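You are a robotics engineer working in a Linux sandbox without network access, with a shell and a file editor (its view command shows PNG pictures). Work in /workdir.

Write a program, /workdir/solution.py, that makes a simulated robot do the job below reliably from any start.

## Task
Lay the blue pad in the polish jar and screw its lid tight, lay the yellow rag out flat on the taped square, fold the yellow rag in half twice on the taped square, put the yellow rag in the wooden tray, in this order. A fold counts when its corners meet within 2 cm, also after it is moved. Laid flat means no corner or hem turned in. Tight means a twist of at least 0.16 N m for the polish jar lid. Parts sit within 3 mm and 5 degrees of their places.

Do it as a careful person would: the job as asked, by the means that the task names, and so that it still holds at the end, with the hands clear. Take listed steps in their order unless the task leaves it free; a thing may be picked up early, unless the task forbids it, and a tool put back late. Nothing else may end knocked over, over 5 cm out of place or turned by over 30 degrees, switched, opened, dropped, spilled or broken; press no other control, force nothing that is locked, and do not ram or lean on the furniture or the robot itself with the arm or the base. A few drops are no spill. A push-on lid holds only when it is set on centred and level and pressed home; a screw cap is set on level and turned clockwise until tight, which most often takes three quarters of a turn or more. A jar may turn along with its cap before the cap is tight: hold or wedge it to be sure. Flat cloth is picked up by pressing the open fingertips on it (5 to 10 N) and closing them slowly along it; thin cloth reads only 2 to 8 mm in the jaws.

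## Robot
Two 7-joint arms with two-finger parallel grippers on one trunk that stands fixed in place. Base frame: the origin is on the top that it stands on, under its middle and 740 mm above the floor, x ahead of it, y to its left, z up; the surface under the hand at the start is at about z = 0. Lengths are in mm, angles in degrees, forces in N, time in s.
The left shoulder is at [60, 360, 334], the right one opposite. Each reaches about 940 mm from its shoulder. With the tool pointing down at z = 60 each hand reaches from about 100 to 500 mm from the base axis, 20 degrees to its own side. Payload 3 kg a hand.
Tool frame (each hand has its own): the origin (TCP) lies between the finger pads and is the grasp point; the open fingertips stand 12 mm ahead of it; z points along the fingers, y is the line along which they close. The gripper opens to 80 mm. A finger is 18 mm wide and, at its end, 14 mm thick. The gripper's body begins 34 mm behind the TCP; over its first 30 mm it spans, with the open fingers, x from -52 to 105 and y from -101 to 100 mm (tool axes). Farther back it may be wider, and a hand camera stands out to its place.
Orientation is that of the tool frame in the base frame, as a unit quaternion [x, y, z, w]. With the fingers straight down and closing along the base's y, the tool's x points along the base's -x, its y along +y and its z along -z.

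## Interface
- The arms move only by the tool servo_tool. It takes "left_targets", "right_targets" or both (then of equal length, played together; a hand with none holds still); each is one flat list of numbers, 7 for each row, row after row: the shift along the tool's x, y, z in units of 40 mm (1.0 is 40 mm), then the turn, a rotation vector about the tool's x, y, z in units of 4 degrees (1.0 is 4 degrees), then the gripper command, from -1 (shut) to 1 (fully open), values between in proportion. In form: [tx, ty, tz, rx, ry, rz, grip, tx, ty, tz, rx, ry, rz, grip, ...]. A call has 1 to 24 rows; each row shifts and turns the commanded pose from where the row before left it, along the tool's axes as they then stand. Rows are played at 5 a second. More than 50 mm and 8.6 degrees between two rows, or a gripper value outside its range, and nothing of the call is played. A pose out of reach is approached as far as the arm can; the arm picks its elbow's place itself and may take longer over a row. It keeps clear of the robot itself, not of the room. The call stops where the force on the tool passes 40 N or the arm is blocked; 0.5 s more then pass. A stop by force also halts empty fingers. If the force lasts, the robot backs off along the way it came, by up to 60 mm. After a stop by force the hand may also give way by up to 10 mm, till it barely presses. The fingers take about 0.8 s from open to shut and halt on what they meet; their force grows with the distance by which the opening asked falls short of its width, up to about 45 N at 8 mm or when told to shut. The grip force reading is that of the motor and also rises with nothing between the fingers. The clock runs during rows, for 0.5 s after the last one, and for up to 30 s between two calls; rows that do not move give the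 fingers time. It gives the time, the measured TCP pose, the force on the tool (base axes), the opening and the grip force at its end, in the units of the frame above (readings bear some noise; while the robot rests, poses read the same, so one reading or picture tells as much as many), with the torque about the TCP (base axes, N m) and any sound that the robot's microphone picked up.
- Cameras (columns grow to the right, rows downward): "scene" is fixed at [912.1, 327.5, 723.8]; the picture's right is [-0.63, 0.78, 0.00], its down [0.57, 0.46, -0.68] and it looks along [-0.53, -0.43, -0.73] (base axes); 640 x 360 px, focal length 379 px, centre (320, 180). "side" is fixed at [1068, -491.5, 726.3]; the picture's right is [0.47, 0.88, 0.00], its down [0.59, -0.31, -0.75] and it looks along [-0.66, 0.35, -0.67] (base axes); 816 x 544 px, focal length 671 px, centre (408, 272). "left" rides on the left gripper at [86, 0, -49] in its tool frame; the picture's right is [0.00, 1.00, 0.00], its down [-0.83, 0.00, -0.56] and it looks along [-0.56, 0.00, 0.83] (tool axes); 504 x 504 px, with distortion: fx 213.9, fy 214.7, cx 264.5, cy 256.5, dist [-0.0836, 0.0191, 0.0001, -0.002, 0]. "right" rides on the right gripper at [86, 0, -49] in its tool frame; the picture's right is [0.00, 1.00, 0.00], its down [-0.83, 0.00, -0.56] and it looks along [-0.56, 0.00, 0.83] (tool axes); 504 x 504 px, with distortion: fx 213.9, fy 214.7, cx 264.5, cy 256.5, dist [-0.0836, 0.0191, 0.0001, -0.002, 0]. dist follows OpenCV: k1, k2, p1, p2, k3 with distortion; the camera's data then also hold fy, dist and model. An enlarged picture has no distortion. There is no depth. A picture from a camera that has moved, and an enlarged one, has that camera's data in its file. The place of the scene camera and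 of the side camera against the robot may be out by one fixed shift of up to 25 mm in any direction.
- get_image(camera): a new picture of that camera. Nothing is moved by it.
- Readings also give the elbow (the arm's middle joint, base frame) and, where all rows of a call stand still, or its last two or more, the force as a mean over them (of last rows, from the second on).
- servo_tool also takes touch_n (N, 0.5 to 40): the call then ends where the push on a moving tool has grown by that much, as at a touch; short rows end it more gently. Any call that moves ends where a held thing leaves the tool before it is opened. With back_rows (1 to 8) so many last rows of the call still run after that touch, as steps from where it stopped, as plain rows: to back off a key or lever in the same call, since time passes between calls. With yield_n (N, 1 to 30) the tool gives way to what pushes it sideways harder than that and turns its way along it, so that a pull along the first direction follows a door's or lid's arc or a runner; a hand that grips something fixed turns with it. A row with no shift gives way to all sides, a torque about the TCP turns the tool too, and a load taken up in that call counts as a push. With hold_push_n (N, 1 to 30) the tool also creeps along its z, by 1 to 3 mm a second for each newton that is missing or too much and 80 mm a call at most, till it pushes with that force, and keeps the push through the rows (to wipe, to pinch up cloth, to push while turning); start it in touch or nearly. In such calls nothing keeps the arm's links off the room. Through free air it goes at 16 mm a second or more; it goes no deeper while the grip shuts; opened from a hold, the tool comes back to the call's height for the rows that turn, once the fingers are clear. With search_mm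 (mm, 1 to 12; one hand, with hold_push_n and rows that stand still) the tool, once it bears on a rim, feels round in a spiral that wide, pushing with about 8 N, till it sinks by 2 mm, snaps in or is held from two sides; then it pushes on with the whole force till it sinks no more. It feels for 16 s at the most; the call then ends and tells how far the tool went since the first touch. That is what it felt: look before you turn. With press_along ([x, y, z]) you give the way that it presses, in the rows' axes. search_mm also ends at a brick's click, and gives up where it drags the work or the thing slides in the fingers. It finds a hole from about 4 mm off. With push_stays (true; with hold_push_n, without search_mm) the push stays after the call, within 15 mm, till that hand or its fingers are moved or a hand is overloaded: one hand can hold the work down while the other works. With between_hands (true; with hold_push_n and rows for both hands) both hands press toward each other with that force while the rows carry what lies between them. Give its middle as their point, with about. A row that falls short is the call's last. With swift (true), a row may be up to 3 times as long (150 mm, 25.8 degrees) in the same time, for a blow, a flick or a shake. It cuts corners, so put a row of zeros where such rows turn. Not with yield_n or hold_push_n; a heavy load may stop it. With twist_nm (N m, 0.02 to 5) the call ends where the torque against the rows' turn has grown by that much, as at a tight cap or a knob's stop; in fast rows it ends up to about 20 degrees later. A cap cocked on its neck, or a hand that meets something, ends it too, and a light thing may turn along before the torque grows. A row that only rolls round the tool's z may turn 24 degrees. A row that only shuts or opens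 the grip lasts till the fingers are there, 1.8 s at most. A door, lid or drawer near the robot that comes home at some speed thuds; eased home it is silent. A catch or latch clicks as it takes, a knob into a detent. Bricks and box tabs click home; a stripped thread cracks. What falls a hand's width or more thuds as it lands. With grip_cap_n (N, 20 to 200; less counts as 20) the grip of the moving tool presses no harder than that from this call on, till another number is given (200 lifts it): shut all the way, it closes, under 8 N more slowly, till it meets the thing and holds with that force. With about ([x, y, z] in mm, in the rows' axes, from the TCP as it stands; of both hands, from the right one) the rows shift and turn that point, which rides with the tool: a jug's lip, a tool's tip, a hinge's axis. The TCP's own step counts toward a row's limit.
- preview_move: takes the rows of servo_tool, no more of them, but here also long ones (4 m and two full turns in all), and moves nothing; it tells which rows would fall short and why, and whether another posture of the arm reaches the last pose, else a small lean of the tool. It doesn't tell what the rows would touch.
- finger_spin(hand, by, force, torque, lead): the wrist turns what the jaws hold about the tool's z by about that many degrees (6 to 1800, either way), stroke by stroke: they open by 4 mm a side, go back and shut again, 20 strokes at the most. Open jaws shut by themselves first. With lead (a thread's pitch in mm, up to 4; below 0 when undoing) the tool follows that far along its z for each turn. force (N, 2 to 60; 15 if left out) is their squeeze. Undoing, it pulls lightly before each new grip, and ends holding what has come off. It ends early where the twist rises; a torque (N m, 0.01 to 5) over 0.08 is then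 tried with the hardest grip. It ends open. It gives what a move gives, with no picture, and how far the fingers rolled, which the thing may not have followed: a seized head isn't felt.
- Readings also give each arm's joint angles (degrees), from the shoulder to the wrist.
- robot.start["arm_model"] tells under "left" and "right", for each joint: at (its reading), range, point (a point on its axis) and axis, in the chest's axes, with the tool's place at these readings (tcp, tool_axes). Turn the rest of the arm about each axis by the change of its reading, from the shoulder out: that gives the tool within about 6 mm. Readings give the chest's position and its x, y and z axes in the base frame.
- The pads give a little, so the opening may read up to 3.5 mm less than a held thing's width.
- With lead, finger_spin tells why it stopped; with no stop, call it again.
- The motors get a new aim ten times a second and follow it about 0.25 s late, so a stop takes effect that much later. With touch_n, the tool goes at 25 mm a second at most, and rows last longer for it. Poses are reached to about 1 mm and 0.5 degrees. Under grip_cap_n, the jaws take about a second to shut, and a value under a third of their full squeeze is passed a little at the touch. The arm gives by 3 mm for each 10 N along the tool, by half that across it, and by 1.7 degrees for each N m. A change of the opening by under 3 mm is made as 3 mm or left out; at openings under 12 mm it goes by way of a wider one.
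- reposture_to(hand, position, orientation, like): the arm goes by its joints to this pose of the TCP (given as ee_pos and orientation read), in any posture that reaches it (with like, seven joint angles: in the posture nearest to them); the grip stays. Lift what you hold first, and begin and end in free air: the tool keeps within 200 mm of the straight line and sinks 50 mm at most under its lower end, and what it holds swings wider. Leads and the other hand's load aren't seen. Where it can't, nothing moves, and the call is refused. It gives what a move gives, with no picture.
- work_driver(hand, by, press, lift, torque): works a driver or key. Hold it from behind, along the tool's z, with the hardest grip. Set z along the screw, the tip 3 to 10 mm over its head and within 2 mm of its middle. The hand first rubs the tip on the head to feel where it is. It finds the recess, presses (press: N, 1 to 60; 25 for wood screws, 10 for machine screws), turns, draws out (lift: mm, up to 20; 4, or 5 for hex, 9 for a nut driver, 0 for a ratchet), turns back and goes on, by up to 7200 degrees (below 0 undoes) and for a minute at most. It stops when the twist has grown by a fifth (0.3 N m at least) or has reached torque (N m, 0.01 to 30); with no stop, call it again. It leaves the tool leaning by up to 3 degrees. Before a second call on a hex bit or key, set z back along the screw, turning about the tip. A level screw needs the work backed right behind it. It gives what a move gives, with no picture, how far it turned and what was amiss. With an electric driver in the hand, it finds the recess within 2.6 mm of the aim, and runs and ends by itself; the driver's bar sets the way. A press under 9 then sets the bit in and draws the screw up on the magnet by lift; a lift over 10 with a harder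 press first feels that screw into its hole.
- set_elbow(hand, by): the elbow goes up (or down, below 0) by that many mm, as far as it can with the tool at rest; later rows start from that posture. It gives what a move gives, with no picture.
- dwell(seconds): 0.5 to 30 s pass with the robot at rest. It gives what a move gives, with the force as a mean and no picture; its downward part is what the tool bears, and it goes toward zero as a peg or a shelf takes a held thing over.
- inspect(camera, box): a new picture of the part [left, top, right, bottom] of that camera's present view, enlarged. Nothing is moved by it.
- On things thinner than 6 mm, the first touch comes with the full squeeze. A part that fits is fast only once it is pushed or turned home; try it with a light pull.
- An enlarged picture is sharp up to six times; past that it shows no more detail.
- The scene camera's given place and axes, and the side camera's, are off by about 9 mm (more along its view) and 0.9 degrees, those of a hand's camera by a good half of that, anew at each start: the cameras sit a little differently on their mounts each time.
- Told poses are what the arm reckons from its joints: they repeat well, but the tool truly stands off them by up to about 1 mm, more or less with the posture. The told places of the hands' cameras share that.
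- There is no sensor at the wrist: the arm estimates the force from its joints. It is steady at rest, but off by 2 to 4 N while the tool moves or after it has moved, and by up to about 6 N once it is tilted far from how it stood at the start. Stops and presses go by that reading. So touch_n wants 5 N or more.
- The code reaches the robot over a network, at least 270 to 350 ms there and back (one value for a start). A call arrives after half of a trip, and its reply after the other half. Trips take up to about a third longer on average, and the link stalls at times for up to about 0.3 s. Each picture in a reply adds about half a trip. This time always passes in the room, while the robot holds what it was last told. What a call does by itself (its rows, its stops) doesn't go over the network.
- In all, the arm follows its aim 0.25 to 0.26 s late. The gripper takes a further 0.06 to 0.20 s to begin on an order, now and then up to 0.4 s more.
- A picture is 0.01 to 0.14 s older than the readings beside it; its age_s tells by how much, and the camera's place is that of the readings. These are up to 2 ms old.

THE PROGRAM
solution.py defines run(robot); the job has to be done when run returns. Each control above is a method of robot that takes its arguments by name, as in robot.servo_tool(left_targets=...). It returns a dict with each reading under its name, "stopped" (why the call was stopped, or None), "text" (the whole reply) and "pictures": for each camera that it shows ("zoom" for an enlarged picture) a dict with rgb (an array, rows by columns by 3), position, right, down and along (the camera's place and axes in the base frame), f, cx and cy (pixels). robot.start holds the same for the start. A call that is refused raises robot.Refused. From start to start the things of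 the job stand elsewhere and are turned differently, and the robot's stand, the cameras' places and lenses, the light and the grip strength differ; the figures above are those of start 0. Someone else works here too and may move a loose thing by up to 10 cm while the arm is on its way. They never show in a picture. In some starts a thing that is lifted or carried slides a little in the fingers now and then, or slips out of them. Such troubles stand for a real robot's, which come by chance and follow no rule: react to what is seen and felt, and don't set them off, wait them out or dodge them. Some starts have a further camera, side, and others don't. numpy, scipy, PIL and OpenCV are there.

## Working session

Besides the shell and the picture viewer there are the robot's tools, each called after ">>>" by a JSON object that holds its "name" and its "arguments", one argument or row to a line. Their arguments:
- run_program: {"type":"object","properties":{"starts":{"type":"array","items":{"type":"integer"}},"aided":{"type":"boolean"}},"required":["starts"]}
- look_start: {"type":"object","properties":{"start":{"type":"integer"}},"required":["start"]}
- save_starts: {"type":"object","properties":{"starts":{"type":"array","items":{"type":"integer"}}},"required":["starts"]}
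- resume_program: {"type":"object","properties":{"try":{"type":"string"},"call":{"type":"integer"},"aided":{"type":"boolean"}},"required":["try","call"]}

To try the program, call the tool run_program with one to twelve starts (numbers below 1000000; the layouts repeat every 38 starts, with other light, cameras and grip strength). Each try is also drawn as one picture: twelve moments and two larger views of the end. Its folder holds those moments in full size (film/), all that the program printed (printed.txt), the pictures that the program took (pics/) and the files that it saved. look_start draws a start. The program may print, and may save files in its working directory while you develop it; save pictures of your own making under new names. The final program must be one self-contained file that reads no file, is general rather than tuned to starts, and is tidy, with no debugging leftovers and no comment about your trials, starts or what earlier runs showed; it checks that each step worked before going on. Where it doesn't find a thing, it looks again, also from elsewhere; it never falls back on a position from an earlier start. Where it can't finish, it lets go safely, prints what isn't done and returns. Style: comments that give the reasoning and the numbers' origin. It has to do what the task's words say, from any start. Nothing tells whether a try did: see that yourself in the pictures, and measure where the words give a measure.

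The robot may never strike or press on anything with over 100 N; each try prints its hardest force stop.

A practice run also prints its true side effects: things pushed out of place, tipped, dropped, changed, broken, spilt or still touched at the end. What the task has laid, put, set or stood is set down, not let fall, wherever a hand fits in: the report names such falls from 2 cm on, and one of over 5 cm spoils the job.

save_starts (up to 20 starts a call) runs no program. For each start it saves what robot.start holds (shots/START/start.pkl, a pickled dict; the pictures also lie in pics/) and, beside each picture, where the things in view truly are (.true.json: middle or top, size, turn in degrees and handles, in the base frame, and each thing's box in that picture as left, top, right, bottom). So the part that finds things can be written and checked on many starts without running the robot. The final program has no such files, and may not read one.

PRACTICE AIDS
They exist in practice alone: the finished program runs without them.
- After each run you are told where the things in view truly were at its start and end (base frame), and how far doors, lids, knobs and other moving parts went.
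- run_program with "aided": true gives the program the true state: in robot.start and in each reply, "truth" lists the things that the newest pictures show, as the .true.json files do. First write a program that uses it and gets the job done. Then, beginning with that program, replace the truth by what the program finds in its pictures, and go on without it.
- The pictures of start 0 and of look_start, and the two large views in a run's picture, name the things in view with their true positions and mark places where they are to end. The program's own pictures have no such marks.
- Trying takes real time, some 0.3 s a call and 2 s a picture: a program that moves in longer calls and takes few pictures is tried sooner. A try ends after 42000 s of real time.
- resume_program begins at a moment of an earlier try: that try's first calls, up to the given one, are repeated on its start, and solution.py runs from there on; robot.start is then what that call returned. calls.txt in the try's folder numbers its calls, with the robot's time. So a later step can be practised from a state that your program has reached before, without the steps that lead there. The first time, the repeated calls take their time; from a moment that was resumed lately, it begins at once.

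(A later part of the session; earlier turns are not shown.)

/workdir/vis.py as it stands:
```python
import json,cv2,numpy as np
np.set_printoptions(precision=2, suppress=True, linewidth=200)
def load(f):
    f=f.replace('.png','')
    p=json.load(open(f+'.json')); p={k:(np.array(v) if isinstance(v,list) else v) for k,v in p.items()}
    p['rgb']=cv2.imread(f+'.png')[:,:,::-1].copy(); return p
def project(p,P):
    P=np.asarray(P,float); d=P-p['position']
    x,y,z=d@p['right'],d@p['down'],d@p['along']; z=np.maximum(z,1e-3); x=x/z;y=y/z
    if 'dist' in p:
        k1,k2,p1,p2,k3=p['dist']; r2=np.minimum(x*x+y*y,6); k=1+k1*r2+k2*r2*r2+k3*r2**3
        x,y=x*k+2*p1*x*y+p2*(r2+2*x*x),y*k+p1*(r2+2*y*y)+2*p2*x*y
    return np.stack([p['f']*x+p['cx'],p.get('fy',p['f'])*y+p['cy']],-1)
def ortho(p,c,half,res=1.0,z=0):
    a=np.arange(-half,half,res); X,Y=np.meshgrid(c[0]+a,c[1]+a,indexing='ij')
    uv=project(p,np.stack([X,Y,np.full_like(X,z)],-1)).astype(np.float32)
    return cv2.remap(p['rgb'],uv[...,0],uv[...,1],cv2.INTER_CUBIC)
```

```bash
cd /workdir && cat src/round.py src/polish.py src/m27.py
```

```text
def warmth(colours):
    """1 for the jar's brown, its label and its wax; 0 for the top and the board."""
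    return np.clip((-blueness(colours) - 0.04) / 0.08, 0, 1)


def greenness(colours):
    red, green, blue = np.moveaxis(colours, -1, 0)
    return (green - np.maximum(red, blue)) / (red + green + blue + 15)


def darkness(colours):
    """1 for the lid's black. The board in shadow is as dark, but green."""
    red, green, blue = np.moveaxis(colours, -1, 0)
    total = colours.sum(-1) + 15
    dark = np.clip(np.log(0.75 * np.percentile(total, 70) / total) / 0.5, 0, 1) * (total > 15)
    return dark * np.clip(1.5 - (np.abs(green - red) + np.abs(green - blue)) / total / 0.08, 0, 1)


def padness(colours):
    return np.clip((blueness(colours) - 0.05) / 0.12, 0, 1)


# A round thing: its radius and height, how to tell its colour, the band (radii) in which that
# colour shows from above, and the circles that show as edges. A circle is (radius, height,
# side); it shows on the camera's side (1), on the far side (-1) or all round (0).
Kind = namedtuple("Kind", "name radius height colour band circles")
JAR = Kind("jar", 26, 51, warmth, (0, 24),
           ((19.5, 51, 0), (22.3, 49.5, -1), (26, 32.5, 1), (26, 5.5, 1), (26, 0.5, 1)))
LID = Kind("lid", 27, 14, darkness, (0, 25), ((26.5, 12.7, -1), (25, 14, 1), (26.5, 0, 1)))
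PAD = Kind("pad", 17, 16, padness, (0, 16), ((16.7, 14.5, -1), (15.3, 16, 1), (16.7, 0.5, 1)))


def spots(view, kind, grid, z):
    """Likely places of a thing in a picture from above, best first."""
    like = kind.colour(view.plan(grid, z)).astype(np.float32)
    reach = int((kind.radius + 14) / grid.step)
    radii = np.hypot(*np.indices((2 * reach + 1,) * 2) - reach) * grid.step
    inside = (radii >= kind.band[0]) & (radii <= kind.band[1])
    outside = (radii > kind.radius + 5) & (radii < kind.radius + 13)
    score = cv2.filter2D(like, -1, (inside / inside.sum() - outside / outside.sum()).astype(np.float32))
    score = np.pad(cv2.GaussianBlur(score, (0, 0), 2)[reach:-reach, reach:-reach], reach)
    peaks = np.argwhere((score == ndimage.maximum_filter(score, 2 * reach)) & (score > 0.3))
    return [at(grid.place(p), z) for p in sorted(peaks, key=lambda p: -score[tuple(p)])]


def find_board(view, grid):
    """The places on the grid that the green board covers, and how far in each lies."""
    green = cv2.GaussianBlur(greenness(view.plan(grid, BOARD_TOP)), (0, 0), 1.5) > 0.012
    labels, count = ndimage.label(ndimage.binary_opening(green, iterations=3))
    mask = np.zeros(grid.shape, np.uint8)
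    if count:
        cells = np.argwhere(labels == 1 + np.bincount(labels.ravel())[1:].argmax())
        box = cv2.boxPoints(cv2.minAreaRect(cells[:, ::-1].astype(np.float32)))
        cv2.fillConvexPoly(mask, np.round(box).astype(np.int32), 1)
    return grid.place(np.argwhere(mask)), ndimage.distance_transform_edt(mask)[mask > 0] * grid.step


class Edges:
    """Colour edges of a picture at several blurs, as a tensor that gives their strength
    across any direction. The logarithm makes them the same in light and in shadow."""

    BLURS = (12, 6, 3, 1.5)

    def __init__(self, view):
        self.view, self.tensors = view, {}
        log = np.log(view.rgb + 12)
        log += 1.5 * (log - log.mean(axis=-1, keepdims=True))  # shadows have no hue edge
        for blur in self.BLURS:
            soft = cv2.GaussianBlur(log, (0, 0), blur) * blur
            y, x = np.gradient(soft, axis=(0, 1))
            self.tensors[blur] = np.dstack([(x * x).sum(-1), (x * y).sum(-1), (y * y).sum(-1)])

    def support(self, kind, poses, blur=BLURS[-1]):
        """For each pose (middle of the top, lean in x and y), how well its circles lie on
        edges, from 0 to 1."""
        axis = np.column_stack([poses[:, 3:], np.ones(len(poses))])
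        axis /= np.linalg.norm(axis, axis=1, keepdims=True)
        side = np.cross(axis, self.view.pos - poses[:, :3])
        side /= np.linalg.norm(side, axis=1, keepdims=True)
        toward = np.cross(side, axis)
        strengths = []
        for radius, height, part in kind.circles:
            ring = heading(np.linspace(*{1: (-72, 72, 20), -1: (80, 280, 28), 0: (0, 351, 40)}[part]))
            pixels = self.view.project((poses[:, :3] - (kind.height - height) * axis)[:, None] + radius * (
                ring[:, :1] * toward[:, None] + ring[:, 1:] * side[:, None])).astype(np.float32)
            x, y = np.moveaxis(np.gradient(pixels, axis=1), -1, 0)
            xx, xy, yy = np.moveaxis(cv2.remap(self.tensors[blur], pixels[..., 0], pixels[..., 1],
                                               cv2.INTER_LINEAR), -1, 0)
            energy = np.maximum(xx * y * y - 2 * xy * x * y + yy * x * x, 0)
            strengths.append(np.sqrt(energy / (x * x + y * y + 1e-6)))
        strengths = np.concatenate(strengths, axis=1)
        return (strengths / (strengths + 0.1)).mean(axis=1)


class Thing:
    """Where a round thing is, fitted to the edges in one or more pictures by a random
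    search that narrows as the blur is taken off."""

    def __init__(self, kind, views, top):
        edges = [Edges(view) for view in views]
        random = np.random.default_rng(0)
        found = []
        for leaning in (0.05, 0.3):  # once as if it stood level, once as if it leant on something
            mean, covariance = np.r_[top, 0, 0], np.diag(np.square([4, 4, 6, leaning, leaning]))
            for blur in np.repeat(Edges.BLURS, 5):
                poses = random.multivariate_normal(mean, covariance, 600)
                best = poses[np.argsort(-sum(e.support(kind, poses, blur) for e in edges))[:50]]
                covariance = 0.25 * covariance + (best - mean).T @ (best - mean) / len(best)
                mean = best.mean(axis=0)
            found.append(([float(e.support(kind, mean[None])[0]) for e in edges], mean))
        fits, self.pose = max(found, key=lambda f: sum(f[0]))
        self.kind, self.fit, self.top, self.axis = kind, min(fits), self.pose[:3], unit([*self.pose[3:], 1])
        self.tilt = float(np.degrees(np.arccos(self.axis[2])))


class Polish:
    """The pad, the jar and its lid: the left hand's work, in the frame of the taped square."""

    # Camera places and yaws for a look from above; the first shows the bench's left part.
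    LOOKOUTS = (((20, 320), 0), ((-70, 380), -50), ((20, 120), 20))
    TIPS = 12  # the fingertips' lead on the TCP

    def __init__(self, rig, eyes):
        self.rig, self.eyes = rig, eyes
        self.places = {}

    def overlook(self, xy, yaw):
        axes, grid = down(yaw, 18), Grid(xy, 270, 1.5)
        self.rig.move(left=(at(xy, 350) - axes @ self.eyes.lenses["left"].pos, axes))
        view = self.eyes.view("left")
        keep(self, "over", [view])  #dev
        self.places = {kind: spots(view, kind, grid, BOARD_TOP + kind.height) for kind in (JAR, PAD, LID)}
        self.board, self.inset = find_board(view, grid)

    def examine(self, kind, top, yaws=None):
        """Fits a thing to pictures from all round it, in which the camera's errors cancel."""
        rig = self.rig
        yaws = yaws or sorted((45, -45, -135, -225), reverse=rig.yaw("left") > -90)
        rig.move(left=(at(top, max(top[2] + 72, 105)), down(yaws[0])))
        views = []
        for yaw in yaws:
            if views:
                rig.roll("left", rig.yaw("left") - yaw)
            views.append(self.eyes.close_view("left", top - UP * kind.height / 2, 55))
        thing = Thing(kind, views, top)
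        keep(self, kind.name, views, thing, top)  #dev
        self.places[kind] = [thing.top]
        return thing

    def grip_pose(self, thing, depth, opening):
        """The TCP and axes for a grip along the thing's axis with the fingertips `depth` under
        its top, at the yaw that best keeps fingers and gripper off what lies around."""
        tcp = thing.top + thing.axis * (self.TIPS - depth)
        lean = turn(np.cross(UP, thing.axis), thing.tilt)
        table = Grid(tcp, 130, 4).points().reshape(-1, 3)
        around = [table, np.column_stack([self.board, np.full(len(self.board), BOARD_TOP)])[::7]]
        around += [Grid(places[0], kind.radius, 3).points(places[0][2]).reshape(-1, 3)
                   for kind, places in self.places.items() if places and kind is not thing.kind]
        around = np.concatenate(around)

        def cost(yaw):
            x, y, z = ((around - tcp) @ lean @ down(yaw)).T
            fingers = (np.abs(x) < 13) & (np.abs(np.abs(y) - opening / 2 - 8) < 13) & (z < self.TIPS + 1)
            body = (x > -55) & (x < 108) & (np.abs(y) < 103) & (z < -31)
            # On a leaning thing the camera goes to the high side and the jaws lie level.
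            askew = thing.tilt * abs(wrap(yaw - bearing(thing.axis)))
            return 50 * fingers.sum() + 10 * body.sum() + askew / 10 + abs(yaw - self.rig.yaw("left")) / 5

        return tcp, lean @ down(min(np.arange(-250, 51, 5), key=cost))

    def take(self, thing, depth, squeeze):
        rig = self.rig
        opening = min(2 * thing.kind.radius + 18, 80)
        tcp, axes = self.grip_pose(thing, depth, opening)
        rig.follow([dict(left=(at(tcp + 50 * thing.axis, rig.aim["left"][0][2]), axes, opening)),
                    dict(left=(tcp + 50 * thing.axis,))])
        view = self.eyes.close_view("left", thing.top - UP * thing.kind.height / 2, 55)
        print("   last look %.2f" % Edges(view).support(thing.kind, thing.pose[None])[0], "yaw %d" % rig.yaw("left"))  #dev
        keep(self, "last", [view])  #dev
        rig.move(left=(tcp + (depth + 8) * thing.axis,), step=20)
        if rig.follow([dict(left=(tcp,), step=5)], touch_n=10):
            rig.move(left=(None, None, squeeze))
        state(self, "gripped")  #dev
        rig.follow([dict(left=(tcp + 15 * thing.axis,), step=8), dict(left=(at(tcp, 105), down(rig.yaw("left"))))])
        state(self, "lifted", False)  #dev

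    def release(self, opening):
        """Takes the push off (the arm gives 0.3 mm a newton) and opens gently."""
        rig = self.rig
        rig.sync(["left"])
        eased = rig.pos("left") + UP * 0.3 * max(rig.force("left")[2], 0)
        rig.follow([dict(left=(eased,), rest=1), dict(left=(None, None, rig.width("left") + 4)),
                    dict(left=(None, None, opening), rest=1)])
        rig.sync(["left"])

    def stand_jar(self, jar):
        """Stands the jar on a free part of the board."""
        rig = self.rig
        room = np.minimum(self.inset - 30, self.board[:, 1] - 275)
        for kind in (PAD, LID):
            for place in self.places[kind][:1]:
                room = np.minimum(room, np.linalg.norm(self.board - place[:2], axis=1) - 75)
        spot = self.board[room.argmax()]
        print("   stand at", spot, room.max())  #dev
        self.take(jar, 27, 0)
        z = BOARD_TOP + JAR.height - 27 + self.TIPS
        rig.follow([dict(left=(at(spot, 105),)), dict(left=(at(spot, z + 8),), step=20)])
        rig.follow([dict(left=(at(spot, z - 4),), step=2)], touch_n=8)
        self.release(72)
        rig.move(left=(at(spot, 120),), step=25)
        return self.examine(JAR, at(spot, BOARD_TOP + JAR.height))

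    def lay_pad(self, pad, jar):
        rig = self.rig
        self.take(pad, 8, VAR["squeeze"])
        rig.move(left=(jar.top + 72 * UP,))
        view = self.eyes.close_view("left", jar.top - UP * 25, 55)
        print("   jar look %.2f" % Edges(view).support(JAR, jar.pose[None])[0])  #dev
        rig.move(left=(jar.top + 26 * UP,), step=25)
        rig.follow([dict(left=(jar.top + (self.TIPS + 2) * UP,), step=4)], touch_n=10)
        state(self, "over the jar", False)  #dev
        rig.follow([dict(left=(None, None, 42), rest=2), dict(left=(jar.top + 72 * UP,), step=20)])
        keep(self, "padin", [self.eyes.close_view("left", jar.top - UP * 25, 55)])  #dev
        state(self, "laid")  #dev

    def put_lid(self, lid, jar):
        rig = self.rig
        self.take(lid, 11, 0)
        rig.move(left=(at(lid.top, 135),))
        jar = self.examine(JAR, jar.top, (-215, -125, -35, 55))
        goal = jar.top + [VAR["off"], 0, 0]
        rig.follow([dict(left=(goal + 24 * UP,), step=25), dict(left=(goal + 17 * UP,), step=4),
                    dict(left=(goal + 10.5 * UP,), step=1.5, rest=3)])
        state(self, "set on")  #dev
        if rig.pos("left")[2] > jar.top[2] + 12:
            rig.play({"left": [(*rig.aim["left"], 0)] * 3}, hold_push_n=10, search_mm=4)
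            rig.sync(["left"])
            print("   search", [l[:150] for l in rig.now["text"].split("\n") if not re.match("left|right|chest|time", l)])  #dev
            state(self, "searched")  #dev
        return jar

    def regrip(self, jar):
        rig = self.rig
        z = max(rig.pos("left")[2], jar.top[2] + 4.5)
        self.release(66)
        rig.roll("left", rig.yaw("left") - 55)
        rig.follow([dict(left=(at(jar.top, z), down(55)), rest=1), dict(left=(None, None, 0))])


STARTS=[0,1,2,4,6,7,8,9,13,16,26,32]
def main(robot):
    k=STARTS.index(start_no())
    VAR.update(squeeze=(27,24)[k%2],off=(0,0,2)[k%3],push=(20,28)[k//2%2])
    print('VAR',*['%s=%s'%x for x in VAR.items()])
    g=Rig(robot); e=Eyes(g); p=Polish(g,e)
    g.move(right=(np.array([-30.,-200,300]),down(60)))
    p.overlook(*p.LOOKOUTS[0])
    if 'mock' in os.getcwd(): p.places={JAR:[at((0,300),63)],PAD:[at((80,300),28)],LID:[at((160,300),26)]}; p.board=np.random.rand(99,2)*99; p.inset=np.ones(99)
    print('spots',{k.name:lst(v[:3]) for k,v in p.places.items()})
    def find(kind):
        t=p.examine(kind,p.places[kind][0])
        tt=true_things(p,e.reply).get(kind.name)
        if 'mock' not in os.getcwd() and (tt is None or length(t.top-t.axis*kind.height/2-tt[0])>4):
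            p.overlook(*p.LOOKOUTS[0]); t=p.examine(kind,p.places[kind][0]); tt=true_things(p,e.reply).get(kind.name)
            assert length(t.top-t.axis*kind.height/2-tt[0])<5
        return t
    jar=find(JAR)
    if jar.tilt>5: jar=p.stand_jar(jar)
    p.lay_pad(find(PAD),jar)
    jar=p.put_lid(find(LID),jar)
    for i in range(2):
        if i: p.regrip(jar); state(p,'regrip',False)
        g.roll('left',305,13,hold_push_n=VAR['push'],twist_nm=0.45); state(p,'stroke')
    p.regrip(jar)
    for nm in (0.5,0.12,0.16,0.2,0.25,0.3,0.4):
        g.sync(['left']); g.roll('left',36,4,hold_push_n=VAR['push'],twist_nm=nm); state(p,'twist %.2f'%nm,nm in (0.5,0.4))
    p.release(66); g.move(left=(at(jar.top,140),),step=20); state(p,'clear')
    p.examine(LID,jar.top+4*UP)
    g.move(left=(None,down(0))); g.roll('left',20,4)
    for nm in (0.08,0.12,0.16): g.roll('left',36,4,twist_nm=nm); state(p,'air %.2f'%nm,False)
```

```bash
cd /workdir && cat src/ragsee.py src/rag.py src/m26.py src/dev.py src/dev2.py src/dev3.py
```

```text
def yellowness(colours):
    """The rag reads 0.13; the top, the tape, the wood and the green board read about 0."""
    red, green, blue = np.moveaxis(colours, -1, 0)
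    return np.minimum(2 * green - red - blue, (red - blue) / 2) / (red + green + blue + 15)


def woodiness(colours):
    """1 for the tray's brown, 0 for the grey top, the tape and the rag."""
    return np.clip((-blueness(colours) - 0.08) / 0.08, 0, 1) * (yellowness(colours) < 0.06)


class Outline:
    """The rag's outline in a picture from above, on a grid of 1 mm."""

    def __init__(self, view, grid, z=2.0):
        yellow = cv2.GaussianBlur(yellowness(view.plan(grid, z)), (0, 0), 1.0)
        # The edge lies at about half the rag's value; the core keeps stray specks out.
        core = ndimage.binary_opening(yellow > 0.075, iterations=2)
        mask = (yellow > 0.055) & ndimage.binary_dilation(core, iterations=12)
        contours, _ = cv2.findContours(mask.astype(np.uint8), cv2.RETR_EXTERNAL, cv2.CHAIN_APPROX_NONE)
        contour = max(contours, key=cv2.contourArea, default=np.zeros((1, 1, 2), np.int32))
        self.mask = cv2.drawContours(np.zeros(grid.shape, np.uint8), [contour], 0, 1, -1)
        self.grid, self.points = grid, grid.place(contour[:, 0, ::-1])
        self.area = float(self.mask.sum())
        self.centre = grid.place(np.argwhere(self.mask).mean(axis=0))
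        self.yaw = wrap(4 * cv2.minAreaRect(self.points.astype(np.float32))[2]) / 4
        # Counter-clockwise: far left, near left, near right, far right.
        diagonals = heading(self.yaw + np.array([45, 135, 225, 315]))
        self.corners = self.points[(self.points @ diagonals.T).argmax(axis=0)]
        # Sides 0 to 3 (left, near, right, far) each run from the corner of that number.
        self.sides = np.linalg.norm(np.roll(self.corners, -1, axis=0) - self.corners, axis=1)

    def depths(self, a, b, half):
        """How far the edge lies inside the line from a to b, within `half` of its middle."""
        along = unit(b - a)
        offsets = self.points - (a + b) / 2
        depth = offsets[np.abs(offsets @ along) < half] @ across(along)
        return np.r_[depth[np.abs(depth) < 70], 0]

    def bulge(self, side):
        """How far a side strays from straight."""
        a, b = self.corners[side], self.corners[(side + 1) % 4]
        return float(np.abs(self.depths(a, b, 0.4 * self.sides[side])).max())

    def middle(self, side, inset=0.0):
        """The middle of a side, moved in by `inset`, and the way inward."""
        a, b = self.corners[side], self.corners[(side + 1) % 4]
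        inward = across(unit(b - a))
        return (a + b) / 2 + (np.median(self.depths(a, b, 25)) + inset) * inward, inward

    def tips(self):
        """Where the outline comes to a point: (place, way inward, angle). The angle is the
        share of a disc around the point that the rag covers."""
        radius = 30
        offsets = np.indices((2 * radius + 1,) * 2) - radius
        disc = (np.hypot(*offsets) <= radius).astype(np.float32)
        rows, columns = np.round(self.grid.cell(self.points)).astype(int).T
        cover, x, y = (cv2.filter2D(self.mask.astype(np.float32), -1, kernel)[rows, columns]
                       for kernel in (disc, *(disc * offsets).astype(np.float32)))
        angles = 360 * cover / disc.sum()
        found = []
        for i in np.argsort(angles):
            if angles[i] < 150 and all(length(self.points[i] - tip[0]) > 40 for tip in found):
                found.append((self.points[i], unit([x[i], y[i]]), float(angles[i])))
        return found


def find_tray(view, around):
    """(middle, yaw, fit) of the tray's rim: the square with wood just inside its edge and
    none just outside. The fit is 1 when that holds all round."""
    grid = Grid(around, 360, 2)
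    wood = woodiness(view.plan(grid, TRAY_RIM)).astype(np.float32)
    offsets = np.moveaxis(np.indices((141, 141)) - 70, 0, -1) * grid.step
    best = (-1.0, None, None)
    for yaw in np.arange(-45, 45, 1.5):
        out = np.abs(offsets @ heading([yaw, yaw + 90]).T).max(axis=-1) - TRAY_SIDE / 2
        inside, outside = (out > -10) & (out < 0), (out > 0) & (out < 10)
        fit = cv2.filter2D(wood, -1, (inside / inside.sum() - outside / outside.sum()).astype(np.float32))
        if fit.max() > best[0]:
            best = (float(fit.max()), grid.place(np.unravel_index(fit.argmax(), fit.shape)), float(yaw))
    return best[1], best[2], best[0]


class Rag:
    """Flattening, folding and putting away, in the frame of the taped square."""

    HELD = 1.5  # empty jaws read 0, the thinnest tuft about 2 mm

    def __init__(self, rig, eyes):
        self.rig, self.eyes = rig, eyes
        self.length, self.width = RAG_SIDES  # along x and y, as it lies

    def look(self, z=2.0):
        self.rig.move(right=(np.array([0.0, 30, 340]), down(90, 30), 80),
                      left=(np.array([-60.0, 360, 300]), down(-60), 80))
        outline = Outline(self.eyes.view("right"), Grid((0, -20), 320), z)
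        seen(self, outline)  #dev
        return outline

    def holds(self, *hands):
        return all(self.rig.width(hand) > self.HELD for hand in hands)

    def pinch(self, grips, z, creep=None):
        """Sets the open fingers down and closes them slowly. `grips` maps hands to (place,
        yaw, opening). The hands move by `creep` while they close."""
        rig = self.rig
        widest = max(opening for _, _, opening in grips.values())
        creep = np.zeros(2) if creep is None else creep

        def leg(height, limit=80, **options):
            return dict({hand: (at(xy + creep * (1 - min(limit / opening, 1)), height), down(yaw),
                                min(limit, opening)) for hand, (xy, yaw, opening) in grips.items()}, **options)

        for attempt in range(3):
            # A row that also moves lasts 0.2 s, so a slight bob sets the closing speed.
            closing = [leg(z + 0.15 * (-1) ** i, limit) for i, limit in enumerate([*np.arange(widest - 8, 11, -8), 0])]
            if rig.follow([leg(26, step=20, rest=3 * (attempt > 0)), leg(19, step=4), leg(z, step=1, rest=1), *closing]):
                return True
            z += 0.8
        return False

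    def pick(self, grips, z):
        """Pinches, and again a little deeper with any hand that comes up empty."""
        rig = self.rig
        rig.move(**{hand: (at(xy, 110), down(yaw), opening) for hand, (xy, yaw, opening) in grips.items()})
        rig.move(**{hand: (at(xy, 60),) for hand, (xy, _, _) in grips.items()})
        for attempt in range(3):
            self.pinch(grips, z - 0.8 * attempt)
            rig.follow([dict({hand: (at(xy, 19.5), None, 0) for hand, (xy, _, _) in grips.items()}, step=2.5)])
            print("   pick", *["%s w%.1f" % (h[0], rig.width(h)) for h in grips])  #dev
            grips = {hand: grip for hand, grip in grips.items() if not self.holds(hand)}
            if not grips:
                return True
        return False

    def let_go(self, opening=50):
        rig = self.rig
        rig.follow([dict({hand: (None, None, opening) for hand in HANDS}, rest=2),
                    {hand: (rig.aim[hand][0] + [0, 0, 90],) for hand in HANDS}])

    def best_tips(self, outline):
        """The two tips that most likely are neighbouring corners, as grips for both hands."""
        best = (np.inf, None)
        tips = outline.tips()
        print("  tips", [(t[0].astype(int).tolist(), int(bearing(t[1])), int(t[2])) for t in tips])  #dev
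        for left, right in itertools.permutations(tips, 2):
            grips = {hand: (tip + 17 * inward, wrap(bearing(inward), YAW_MIDDLE[hand]), 70)
                     for hand, (tip, inward, _) in zip(HANDS, (left, right))}
            apart = grips["left"][0] - grips["right"][0]
            if apart[1] < 140 or length(apart) < 190 or not all(
                    self.rig.reaches(hand, xy) and abs(yaw - YAW_MIDDLE[hand]) < 160
                    for hand, (xy, yaw, _) in grips.items()):
                continue
            span = length(left[0] - right[0])
            cost = max(left[2], 90) + max(right[2], 90) - 0.3 * min(span, min(RAG_SIDES))
            if (outline.centre - left[0]) @ across(right[0] - left[0]) < 0:
                cost += 40
            if np.abs(outline.depths(left[0], right[0], 0.4 * span)).max() < 20:
                cost -= 80 * any(abs(span - side) < 15 for side in RAG_SIDES)
            if cost < best[0]:
                best = (cost, grips)
        return best[1]

    def spread(self, outline):
        rig = self.rig
        grips = self.best_tips(outline)
        print("  grips", [(g[0].astype(int).tolist(), int(g[1])) for g in grips.values()])  #dev
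        if not self.pick(grips, 12.8):
            return self.let_go()
        half = min(length(grips["left"][0] - grips["right"][0]), 280) / 2

        def leg(x, z, lean=0, pitch=0, **options):
            return dict({hand: (np.array([x, side * half, z]), turn((0, 1, 0), -lean) @ down(-45 * side, pitch))
                         for hand, side in zip(HANDS, (1, -1))}, **options)

        rig.follow([dict({hand: (rig.aim[hand][0] + [0, 0, 50],) for hand in HANDS}, step=25),
                    leg(120, 370, step=35, rest=1)])
        half = 190
        rig.follow([leg(120, 370, step=2)], touch_n=8)
        half = length(rig.pos("left") - rig.pos("right")) / 2 - VAR["slack"]
        print("  taut", round(2 * half + 2 * VAR["slack"]), rig.force("left"), rig.force("right"), rig.width("left"), rig.width("right"))  #dev
        zr = VAR["zr"]; xr = -176 + 0.6 * (zr - 15)
        rig.follow([leg(120, 370), leg(270, 370, 25, step=30, rest=2), leg(270, 300, 25, step=25, rest=1),
                    leg(160, 290, step=25), leg(xr + 22, zr + 20, 0, 28, step=30), leg(xr, zr, 0, 28, step=10)])
        print("  laid", rig.width("left"), rig.width("right"))  #dev
        self.let_go(60)

    def smooth(self, outline):
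        """Presses on the two near corners and draws them to their places."""
        def leg(corners, z, **options):
            return dict({hand: (at(xy + [19, -22 * side], z), down(0, 22), 0)
                         for hand, side, xy in zip(HANDS, (1, -1), corners)}, **options)

        now = outline.corners[1:3]
        goal = np.array([[-self.length / 2, side * (self.width / 2 + 3)] for side in (1, -1)])
        self.rig.follow([leg(now, 110), leg(now, 60), leg(now, 26, step=15), leg(now, 19, step=4),
                         leg(now, 14.5, step=1.5), leg(goal, 14.5, step=5, rest=1), leg(goal, 22, step=4),
                         leg(goal, 110)])

    def fold_first(self, outline):
        rig = self.rig
        grips = {hand: (xy, bearing(inward), VAR["w1"])
                 for hand, (xy, inward) in zip(HANDS, (outline.middle(1, 14), outline.middle(3, 14)))}
        if not self.pick(grips, 11.6):
            return self.let_go()
        half = length(grips["left"][0] - grips["right"][0]) / 2
        hang = self.width / 2 + 2

        def leg(y, z, **options):
            return dict(left=(np.array([-half, y, z]), down(0)), right=(np.array([half, y, z]), down(180)), **options)

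        end = hang - 118
        rig.follow([dict({hand: (at(xy, hang + 32),) for hand, (xy, _, _) in grips.items()}, step=25),
                    leg(0, hang + 32, step=25), leg(-92, hang + 20, step=30, rest=3)])
        truth(self, "hang1")  #dev
        rig.follow([leg(-180, hang + 12, step=48), leg(-145, hang - 21, step=49), leg(-100, hang - 40, step=49),
                    leg(end - 25, 30, step=25), leg(end, 22, step=12)])
        rig.follow([dict({hand: (None, None, 36) for hand in HANDS}, rest=1), leg(end, 77, step=20), leg(end, 130)])

    def fold_second(self, outline):
        rig = self.rig
        crease, _ = outline.middle(0, VAR["inset"])
        hem, way = outline.middle(2, 21)
        yaw = bearing(way)
        print("  crease", crease, "hem", hem, "yaw %.1f" % yaw, formula(self))  #dev
        rig.move(right=(at(hem - way * 60, 130), down(yaw), 44), left=(at(crease + way * 60, 130), down(yaw + 180), 56))
        rig.move(right=(at(hem, 85),), left=(at(crease, 60),))
        self.pinch({"left": (crease, yaw + 180, 56)}, 12.2)
        out = ["wc%.1f" % rig.width("left")]  #dev

        def pull(by, z, opening=None, **options):
            return dict(left=(at(crease + way * by, 44),), right=(at(hem + way * (by + 2), z), None, opening), **options)

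        d = VAR["pull"]
        rig.follow([pull(0, 85, step=8), pull(8, 85, step=8, rest=1)])
        out.append(gather(self, "seed w%.1f" % rig.width("left"), way))  #dev
        rig.follow([pull(8, 25, step=15), pull(d, 25, step=6, rest=1)])
        out.append(gather(self, "guide", way))  #dev
        rig.follow([pull(d + 2, 25, 32), pull(d + 4, 25, 20), pull(d + 6, 25, 0), dict(rest=3)])
        out.append(gather(self, "w%.1f" % rig.width("right"), way))  #dev
        print("  G", " | ".join(out))  #dev
        if not self.holds(*HANDS):
            return self.let_go()
        crease, hem = crease + way * (d + 6), hem + way * (d + 6)
        half, hang = length(crease - hem) / 2, self.length / 2 - 21

        def leg(x, z, roll=0, **options):
            lean, deeper = turn((0, 1, 0), roll), np.array([12, 0, 0] if roll else [0, 0, 12])
            return dict(left=(np.array([x, 30 + half, z]), lean @ down(-90)),
                        right=(np.array([x, 30 - half, z]) - deeper, lean @ down(90)), **options)

        rig.follow([dict(left=(at(crease, 55),), right=(at(hem, 43),), step=10, rest=1),
                    dict(left=(at(crease, hang + 35),), right=(at(hem, hang + 23),), step=25),
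                    leg(-47, hang + 50, step=25, rest=3)])
        truth(self, "hang2")  #dev
        rig.follow([leg(-135, hang + 28, step=48), leg(-100, hang - 5, step=49), leg(-55, hang - 26, step=49),
                    leg(hang - 103, 40.5, 30, step=25), leg(hang - 75, 32.5, 30, step=12)])
        rig.follow([dict({hand: (None, None, 30) for hand in HANDS}, rest=1), leg(hang - 40, 62.5, 30, step=15),
                    leg(hang - 40, 130, 30)])

    def put_away(self):
        rig = self.rig
        outline = self.look(6.0)
        rig.move(right=(np.array([30.0, -300, 340]),))
        tray, yaw, fit = find_tray(self.eyes.view("right"), (30, -350))
        print("  tray", tray, yaw, "%.2f" % fit, true_tray(self))  #dev
        way = heading(yaw - 90)
        closeup(self, outline.corners[2])  #dev
        edge, inward = outline.middle(3)
        inset = VAR["ins"]
        opening = inset + 16
        spot = edge + inward * (inset - opening / 2)
        rig.move(right=(at(spot, 90), down(bearing(inward) - 90), opening))
        self.pinch({"right": (spot, bearing(inward) - 90, opening)}, 14.3, inward * (opening / 2 - 2))
        start = rig.aim["right"][0][:2]
        rig.move(right=(at(start, 30),), step=6)
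        truth(self, "P3 w%.1f" % rig.width("right"), -inward)  #dev
        curve = np.array([start, start + heading(-60) * 100, tray - way * 280, tray - way * 150])
        tail, legs, high = start + inward * 130, [], VAR["zt"]
        for s in np.linspace(0, 1, 17)[1:]:
            xy = np.array([(1 - s) ** 3, 3 * s * (1 - s) ** 2, 3 * s * s * (1 - s), s ** 3]) @ curve
            tail = xy - unit(xy - tail) * 130
            legs.append(dict(right=(at(xy, 30 + (high - 30) * max(0, 2 * s - 1)), down(bearing(xy - tail) + 90))))

        def leg(d, z, opening=None, **options):
            return dict(right=(at(tray + way * d, z), down(yaw), opening), **options)

        end = 110 - 0.7 * inset
        rig.follow(legs + [leg(-72, high, step=18), leg(8, (high + 45) / 2, step=18), leg(end - 12, 44, step=18),
                           leg(end, 32, step=8)])
        rig.follow([leg(end - 3, 32, 22, rest=1), leg(end + 6, 72, step=12)])
        rig.move(right=(at(tray + [0, 30], 300), down(60, 30), 80))
        truth(self, "TRAY", way, tray)  #dev
        o = Outline(self.eyes.view("right"), Grid(tray, 200), 10); closeup(self, o.corners[1], 6, -45)  #dev


STARTS=[0,1,2,3,4,5,6,7,8,9,11,12]
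def main(robot):
    k=STARTS.index(start_no())
    VAR.update(zr=(28,45,60)[k%3],slack=(2,6)[k//6],w1=(56,52)[k%2],inset=(9,7)[k//2%2],pull=(32,36)[k//3%2],ins=(28,33)[k//4%2],zt=80)
    print('VAR',*['%s=%s'%x for x in VAR.items()])
    g=Rig(robot); e=Eyes(g); r=Rag(g,e)
    r.spread(r.look(10)); o=r.look()
    for i in range(2):
        err=np.abs(o.sides-[376,332,376,332])
        if err.max()<8 and max(o.bulge(j) for j in range(4))<10: break
        if err[3]<12 and o.area>105e3: print('smooth'); r.smooth(o)
        else: print('again'); r.spread(o)
        o=r.look()
    if o.area<112e3: return
    r.fold_first(o); o=r.look(4)
    if o.area>68e3 and 'mock' not in os.getcwd(): return
    r.fold_second(o); r.put_away()
import builtins, os
def start_no(): return int(os.getcwd().split('start')[-1].split('_')[0])
_log=open('log.txt','a')
def print(*a):
    builtins.print(*a,file=_log,flush=True)
def rag(r):
    t=[t for t in r.get('truth',[]) if t['name']=='yellow rag']
    return t[0] if t else None
def ragp(r):
    t=rag(r)
    return f"RAG {[[int(x) for x in c] for c in t['own_corners']]} open {t['lies_open']} top {t['top_z']}" if t else 'RAG none'

_play=Rig.play
def _logged(self,paths,**o):
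    ok=_play(self,paths,**o)
    if not ok: print('    cut',int(self.now['time']),(self.now['stopped'] or 'reach')[:110])
    return ok
Rig.play=_logged
np.set_printoptions(precision=0, suppress=True, linewidth=200)
VAR={}
def lst(a): return str(np.round(a).astype(int).tolist()).replace(' ','')
def TC(job,fresh=True,cam='right'):
    r=job.rig.robot.get_image(camera=cam) if fresh else job.eyes.reply
    t=rag(r)
    if not t and fresh: t=rag(job.rig.robot.get_image(camera='scene'))
    return (np.array([job.rig.frame.point(c) for c in t['own_corners']]),t) if t else (None,None)
def offs(C,u):
    v=across(u); D=(C[:,:2]-C[1,:2])@np.array([u,v]).T
    return 'u'+lst(D[:,0])+' v'+lst(D[:,1])+' max %d'%max(length(a-b) for a in C for b in C)
def describe(C,t,u=np.array([1.,0])):
    d=lambda i,j:length(C[i]-C[j]); big=max(d(i,j) for i in range(4) for j in range(4))
    if big<110: return offs(C,u)+' z'+lst(C[:,2])+' top %d'%t['top_z']
    if max(d(0,1),d(2,3))<80: return 'half far'+lst((C[0]-C[1])[:2])+' near'+lst((C[3]-C[2])[:2])+' z'+lst(C[:,2])+' top %d'%t['top_z']
    return lst(C)+' sides'+lst([d(1,2),d(2,3),d(3,0),d(0,1)])+' top %d open %.2f'%(t['top_z'],t['lies_open'])
def seen(job,o):
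    C,t=TC(job,False); job.C=C
    print('SEEN t%d'%job.rig.now['time'],lst(o.corners),'sides',lst(o.sides),'bulge',lst([o.bulge(i) for i in range(4)]),'A%.1f'%(o.area/1e3))
    if t: print('  true',describe(C,t))
def truth(job,tag,u=np.array([1.,0]),o=None):
    C,t=TC(job)
    if t: print('  '+tag,describe(C,t,u),lst([(C[1,:2]-o)@u,(C[1,:2]-o)@across(u)]) if o is not None else '')
def formula(job):
    C=job.C
    if C is None: return ''
    C=C[:,:2]; u=unit(C[0]+C[1]-C[2]-C[3]); return 'formula'+lst(C.mean(0)+across(u)*156.5)+lst(C.mean(0)+across(u)*17.5)
def gather(job,tag,v):
    K,t=TC(job); u=-across(v)
    if not t: return tag
    return '%s %d/%d f%d n%d sk%d'%(tag,376-length(K[0]-K[3]),372-length(K[1]-K[2]),(K[1]-K[0])[:2]@u,(K[3]-K[2])[:2]@u,(K[2]+K[3]-K[0]-K[1])[:2]@v/2)
def true_tray(job):
    T=[x for x in job.eyes.reply.get('truth',[]) if x['name']=='wooden tray']
    return (lst(job.rig.frame.point(T[0].get('top') or T[0]['centre'])[:2]),T[0]['yaw']-90) if T else ''
def closeup(job,c,z0=0,yaw=45):
    import json
    job.rig.move(right=(at(c,130),down(yaw,-10),80)); job.rig.move(right=(at(c,65+z0*3),down(yaw,-10),80))
    V=job.eyes.view('right'); p=V.project(at(c,4+z0)+at(heading(yaw),0)*10)
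    V=job.eyes.view('right',np.clip([p[0]-85,p[1]-85,p[0]+85,p[1]+85],0,503)); C,t=TC(job,False)
    G=Grid(c,70,.25); n=len([f for f in os.listdir('.') if f.startswith('close')])
    np.savez_compressed('close%d.npz'%n,img=V.plan(G,4+z0).clip(0,255).astype('u1'),C=C if t else 0,c=c,cam=V.pos,z=4+z0)
    job.rig.move(right=(at(c,130),))
def run(robot):
    try: main(robot)
    except Exception:
        import traceback; print(traceback.format_exc())
import pickle
NAMES={'jar':'polish jar','pad':'blue polish pad','lid':'polish jar lid'}
def true_things(job,r):
    return {k:(job.rig.frame.point(t['centre']),t['yaw'],t['tilt']) for k,n in NAMES.items() for t in r.get('truth',[]) if t['name']==n and 'centre' in t}
def f1(a): return str(np.round(np.asarray(a,float),1).tolist()).replace(' ','')
def keep(job,tag,views,thing=None,top=None):
    T=true_things(job,job.eyes.reply); n=len([f for f in os.listdir('.') if f.startswith('keep')])
    D=[dict(v.__dict__,rgb=v.rgb.clip(0,255).round().astype('u1')) for v in views]
    pickle.dump(dict(views=D,T=T,top=top,pose=thing.pose if thing else None),open('keep%02d_%s.pkl'%(n,tag),'wb'))
    if thing:
        c=thing.top-thing.axis*thing.kind.height/2; t=T.get(tag)
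        print('SAW t%d'%job.rig.now['time'],tag,f1(thing.top),'tilt %.1f fit %.2f'%(thing.tilt,thing.fit),*(('err',f1(c-t[0]),'true tilt',t[2]) if t else ()))
def state(job,tag,look=True):
    g=job.rig; r=g.now; s=''
    if look:
        T=true_things(job,g.robot.get_image(camera='left'))
        if 'jar' in T:
            j=T['jar']; s='jar%s y%d t%d'%(lst(j[0]),j[1],j[2])+''.join(' %s%s y%d t%d'%(k,lst(T[k][0]-j[0]),wrap(T[k][1]-j[1]),T[k][2]) for k in ('pad','lid') if k in T and length(T[k][0]-j[0])<60)
    print('  %s t%d'%(tag,r['time']),f1(g.pos('left')),'F'+lst(g.force('left')),'M%.2f w%.1f g%d'%(r['left_moment'][2],g.width('left'),r['left_finger_force']),s)
```

```bash
cd /workdir && cat mock.py lg.sh pm.py devlib.py strip.py && ls runs | tail -30 && ls runs/035_start0 && nproc
```

```text
"""Smoke test: kinematics only, pictures drawn from a fixed plan view."""
import sys,os,pickle,copy,json,numpy as np,cv2
from scipy.spatial.transform import Rotation as Rot
class Refused(Exception): pass
class Mock:
    Refused=Refused
    def __init__(s,n):
        s.start=pickle.load(open(f'/workdir/shots/{n}/start.pkl','rb')); s.t=0; s.calls=0
        s.truth=json.load(open(f'/workdir/shots/{n}/pics/000_scene.true.json'))['things']; s.start['truth']=s.truth
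        for t in s.truth:
            if t['name']=='yellow rag': t['lies_open']=1; t['own_corners']=[[660,-200,1],[660,-195,1],[300,-195,1],[300,-200,1]]
        s.p={h:np.array(s.start[h+'_ee_pos'],float) for h in('left','right')}
        s.R={h:Rot.from_quat(s.start[h+'_orientation']).as_matrix() for h in s.p}; s.w={h:80 for h in s.p}
        M=np.full((1200,1600,3),120,np.uint8); s.M=M
        def box(x0,x1,y0,y1,c): M[x0:x1,y0+800:y1+800]=c
        box(275,685,-349,69,(40,90,200)); box(295,665,-329,49,(120,120,120)); box(313,647,-323,43,(220,200,60))
        for h in s.p: s.start['pictures'][h]=s.pic(h)
    def pic(s,h):
        R=s.R[h]; P=dict(position=s.p[h]+R@[86,0,-49],right=R@[0,1,0],down=R@[-.829,0,-.559],along=R@[-.559,0,.829],f=214.,cx=252.,cy=252.)
        v,u=np.indices((504,504)); d=((u-252)/214)[...,None]*P['right']+((v-252)/214)[...,None]*P['down']+P['along']
        k=-P['position'][2]/np.minimum(d[...,2],-1e-3); X=P['position']+d*k[...,None]
        P['rgb']=cv2.remap(s.M,(X[...,1]+800).astype('f4'),X[...,0].astype('f4'),cv2.INTER_LINEAR,borderValue=(100,100,100)); return P
    def rep(s,**k):
        s.calls+=1; r=dict(time=s.t,stopped=None,text='',truth=s.truth,pictures={},**k)
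        for h in s.p: r.update({h+'_ee_pos':s.p[h].round(1).tolist(),h+'_orientation':Rot.from_matrix(s.R[h]).as_quat().tolist(),h+'_width':max(s.w[h],3),h+'_force':[0,0,0],h+'_moment':[0,0,0],h+'_finger_force':1.,h+'_joint angles':[0]*7})
        return r
    def servo_tool(s,left_targets=None,right_targets=None,**o):
        for h,T in(('left',left_targets),('right',right_targets)):
            if T is None: continue
            T=np.array(T).reshape(-1,7); assert 1<=len(T)<=24; n=len(T)
            for r in T:
                m=3 if o.get('swift') else 1; roll=np.linalg.norm(r[3:5])<1e-6
                assert np.linalg.norm(r[:3])*40<=50*m and np.linalg.norm(r[3:6])*4<=(24 if roll else 8.6*m),r
                s.p[h]=s.p[h]+s.R[h]@r[:3]*40; s.R[h]=s.R[h]@Rot.from_rotvec(r[3:6]*4,degrees=True).as_matrix(); s.w[h]=(r[6]+1)*40
        s.t+=n/5+.8; return s.rep()
    def get_image(s,camera):
        r=s.rep(); r['pictures']={camera:s.pic(camera if camera in s.p else 'right')}; return r
    def inspect(s,camera,box):
        r=s.rep(); r['pictures']={'zoom':s.pic(camera if camera in s.p else 'right')}; return r
    def dwell(s,seconds): return s.rep()
    def preview_move(s,**k): return s.rep()
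if __name__=='__main__':
    n=int(sys.argv[1]) if len(sys.argv)>1 else 0
    d=f'/tmp/mock_start{n}'; os.makedirs(d,exist_ok=True); os.chdir(d); open('log.txt','w')
    G={}; exec(compile(open('/workdir/solution.py').read(),'solution.py','exec'),G); m=Mock(n); G['run'](m); print('mock ok',m.calls,'calls',round(m.t),'s')
#!/bin/bash
# lg.sh run pattern
for s in ${S:-0 6 1 7 2 8 3 10 4 13 5 14}; do echo "== $s"; grep -E "$2|^Trace|Error" runs/$1_start$s/log.txt | cut -c1-${W:-130} | sed 's/, /,/g'; done
import sys,glob,cv2
from mont import mont
# pm.py run starts(comma) kind idx(comma) cols scale [crop l,t,r,b]
run,S,kind,idx,cols,sc=sys.argv[1:7]; crop=[int(x) for x in sys.argv[7].split(',')] if len(sys.argv)>7 else None
F=[];L=[]
for s in S.split(','):
    fs=[f for f in sorted(glob.glob(f'runs/{run}_start{s}/pics/*_{kind}.png')) if '/000_' not in f]
    for i in idx.split(','):
        try: f=fs[int(i)]
        except IndexError: continue
        im=cv2.imread(f)
        if crop: im=im[crop[1]:crop[3],crop[0]:crop[2]]
        F.append(im); L.append(f's{s} '+f.split('/')[-1][:3])
mont(F,int(cols),'/tmp/a.png',float(sc),L)
import glob,json,cv2,pickle,numpy as np,sys,time
from scipy.spatial.transform import Rotation as Rot
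from scipy.optimize import least_squares
from scipy import ndimage
from vis import load
from mont import mont
np.set_printoptions(precision=2, suppress=True, linewidth=200)
def use(*names):
    import inspect
    G=inspect.stack()[1].frame.f_globals
    for n in names: exec(compile(open(f'/workdir/src/{n}.py').read(),n,'exec'),G)
def truth(s):
    T={}
    for c in ('scene','side','left','right'):
        for t in json.load(open(f'/workdir/shots/{s%38}/pics/000_{c}.true.json'))['things']:
            if 'centre' in t or t['name']=='taped square': T[t['name']]=t
    return T
import glob,cv2,sys
from vis import *
from mont import mont
run=sys.argv[1]; idx=[int(i) for i in sys.argv[2].split(',')]; S=[int(i) for i in sys.argv[3].split(',')]; cols=int(sys.argv[4]); sc=float(sys.argv[5])
ims=[];L=[]
for s in S:
    fs=sorted(glob.glob(f'runs/{run}_start{s}/pics/*_right.png'))
    for i in idx:
        ims.append(ortho(load(fs[i]),(490,-140),230,1.0)[:,:,::-1].copy() if i<len(fs) else np.zeros((460,460,3),np.uint8)); L.append(f'{s}:{i}')
mont(ims,cols,'/tmp/a.png',sc,L)
034_start3
034_start4
034_start5
034_start6
034_start7
034_start8
035_start0
035_start1
035_start11
035_start12
035_start2
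035_start3
035_start4
035_start5
035_start6
035_start7
035_start8
035_start9
036_start0
036_start1
036_start13
036_start16
036_start2
036_start26
036_start32
036_start4
036_start6
036_start7
036_start8
036_start9
calls.txt
close0.npz
close1.npz
film
film.png
log.txt
pics
printed.txt
solution.py
2
```

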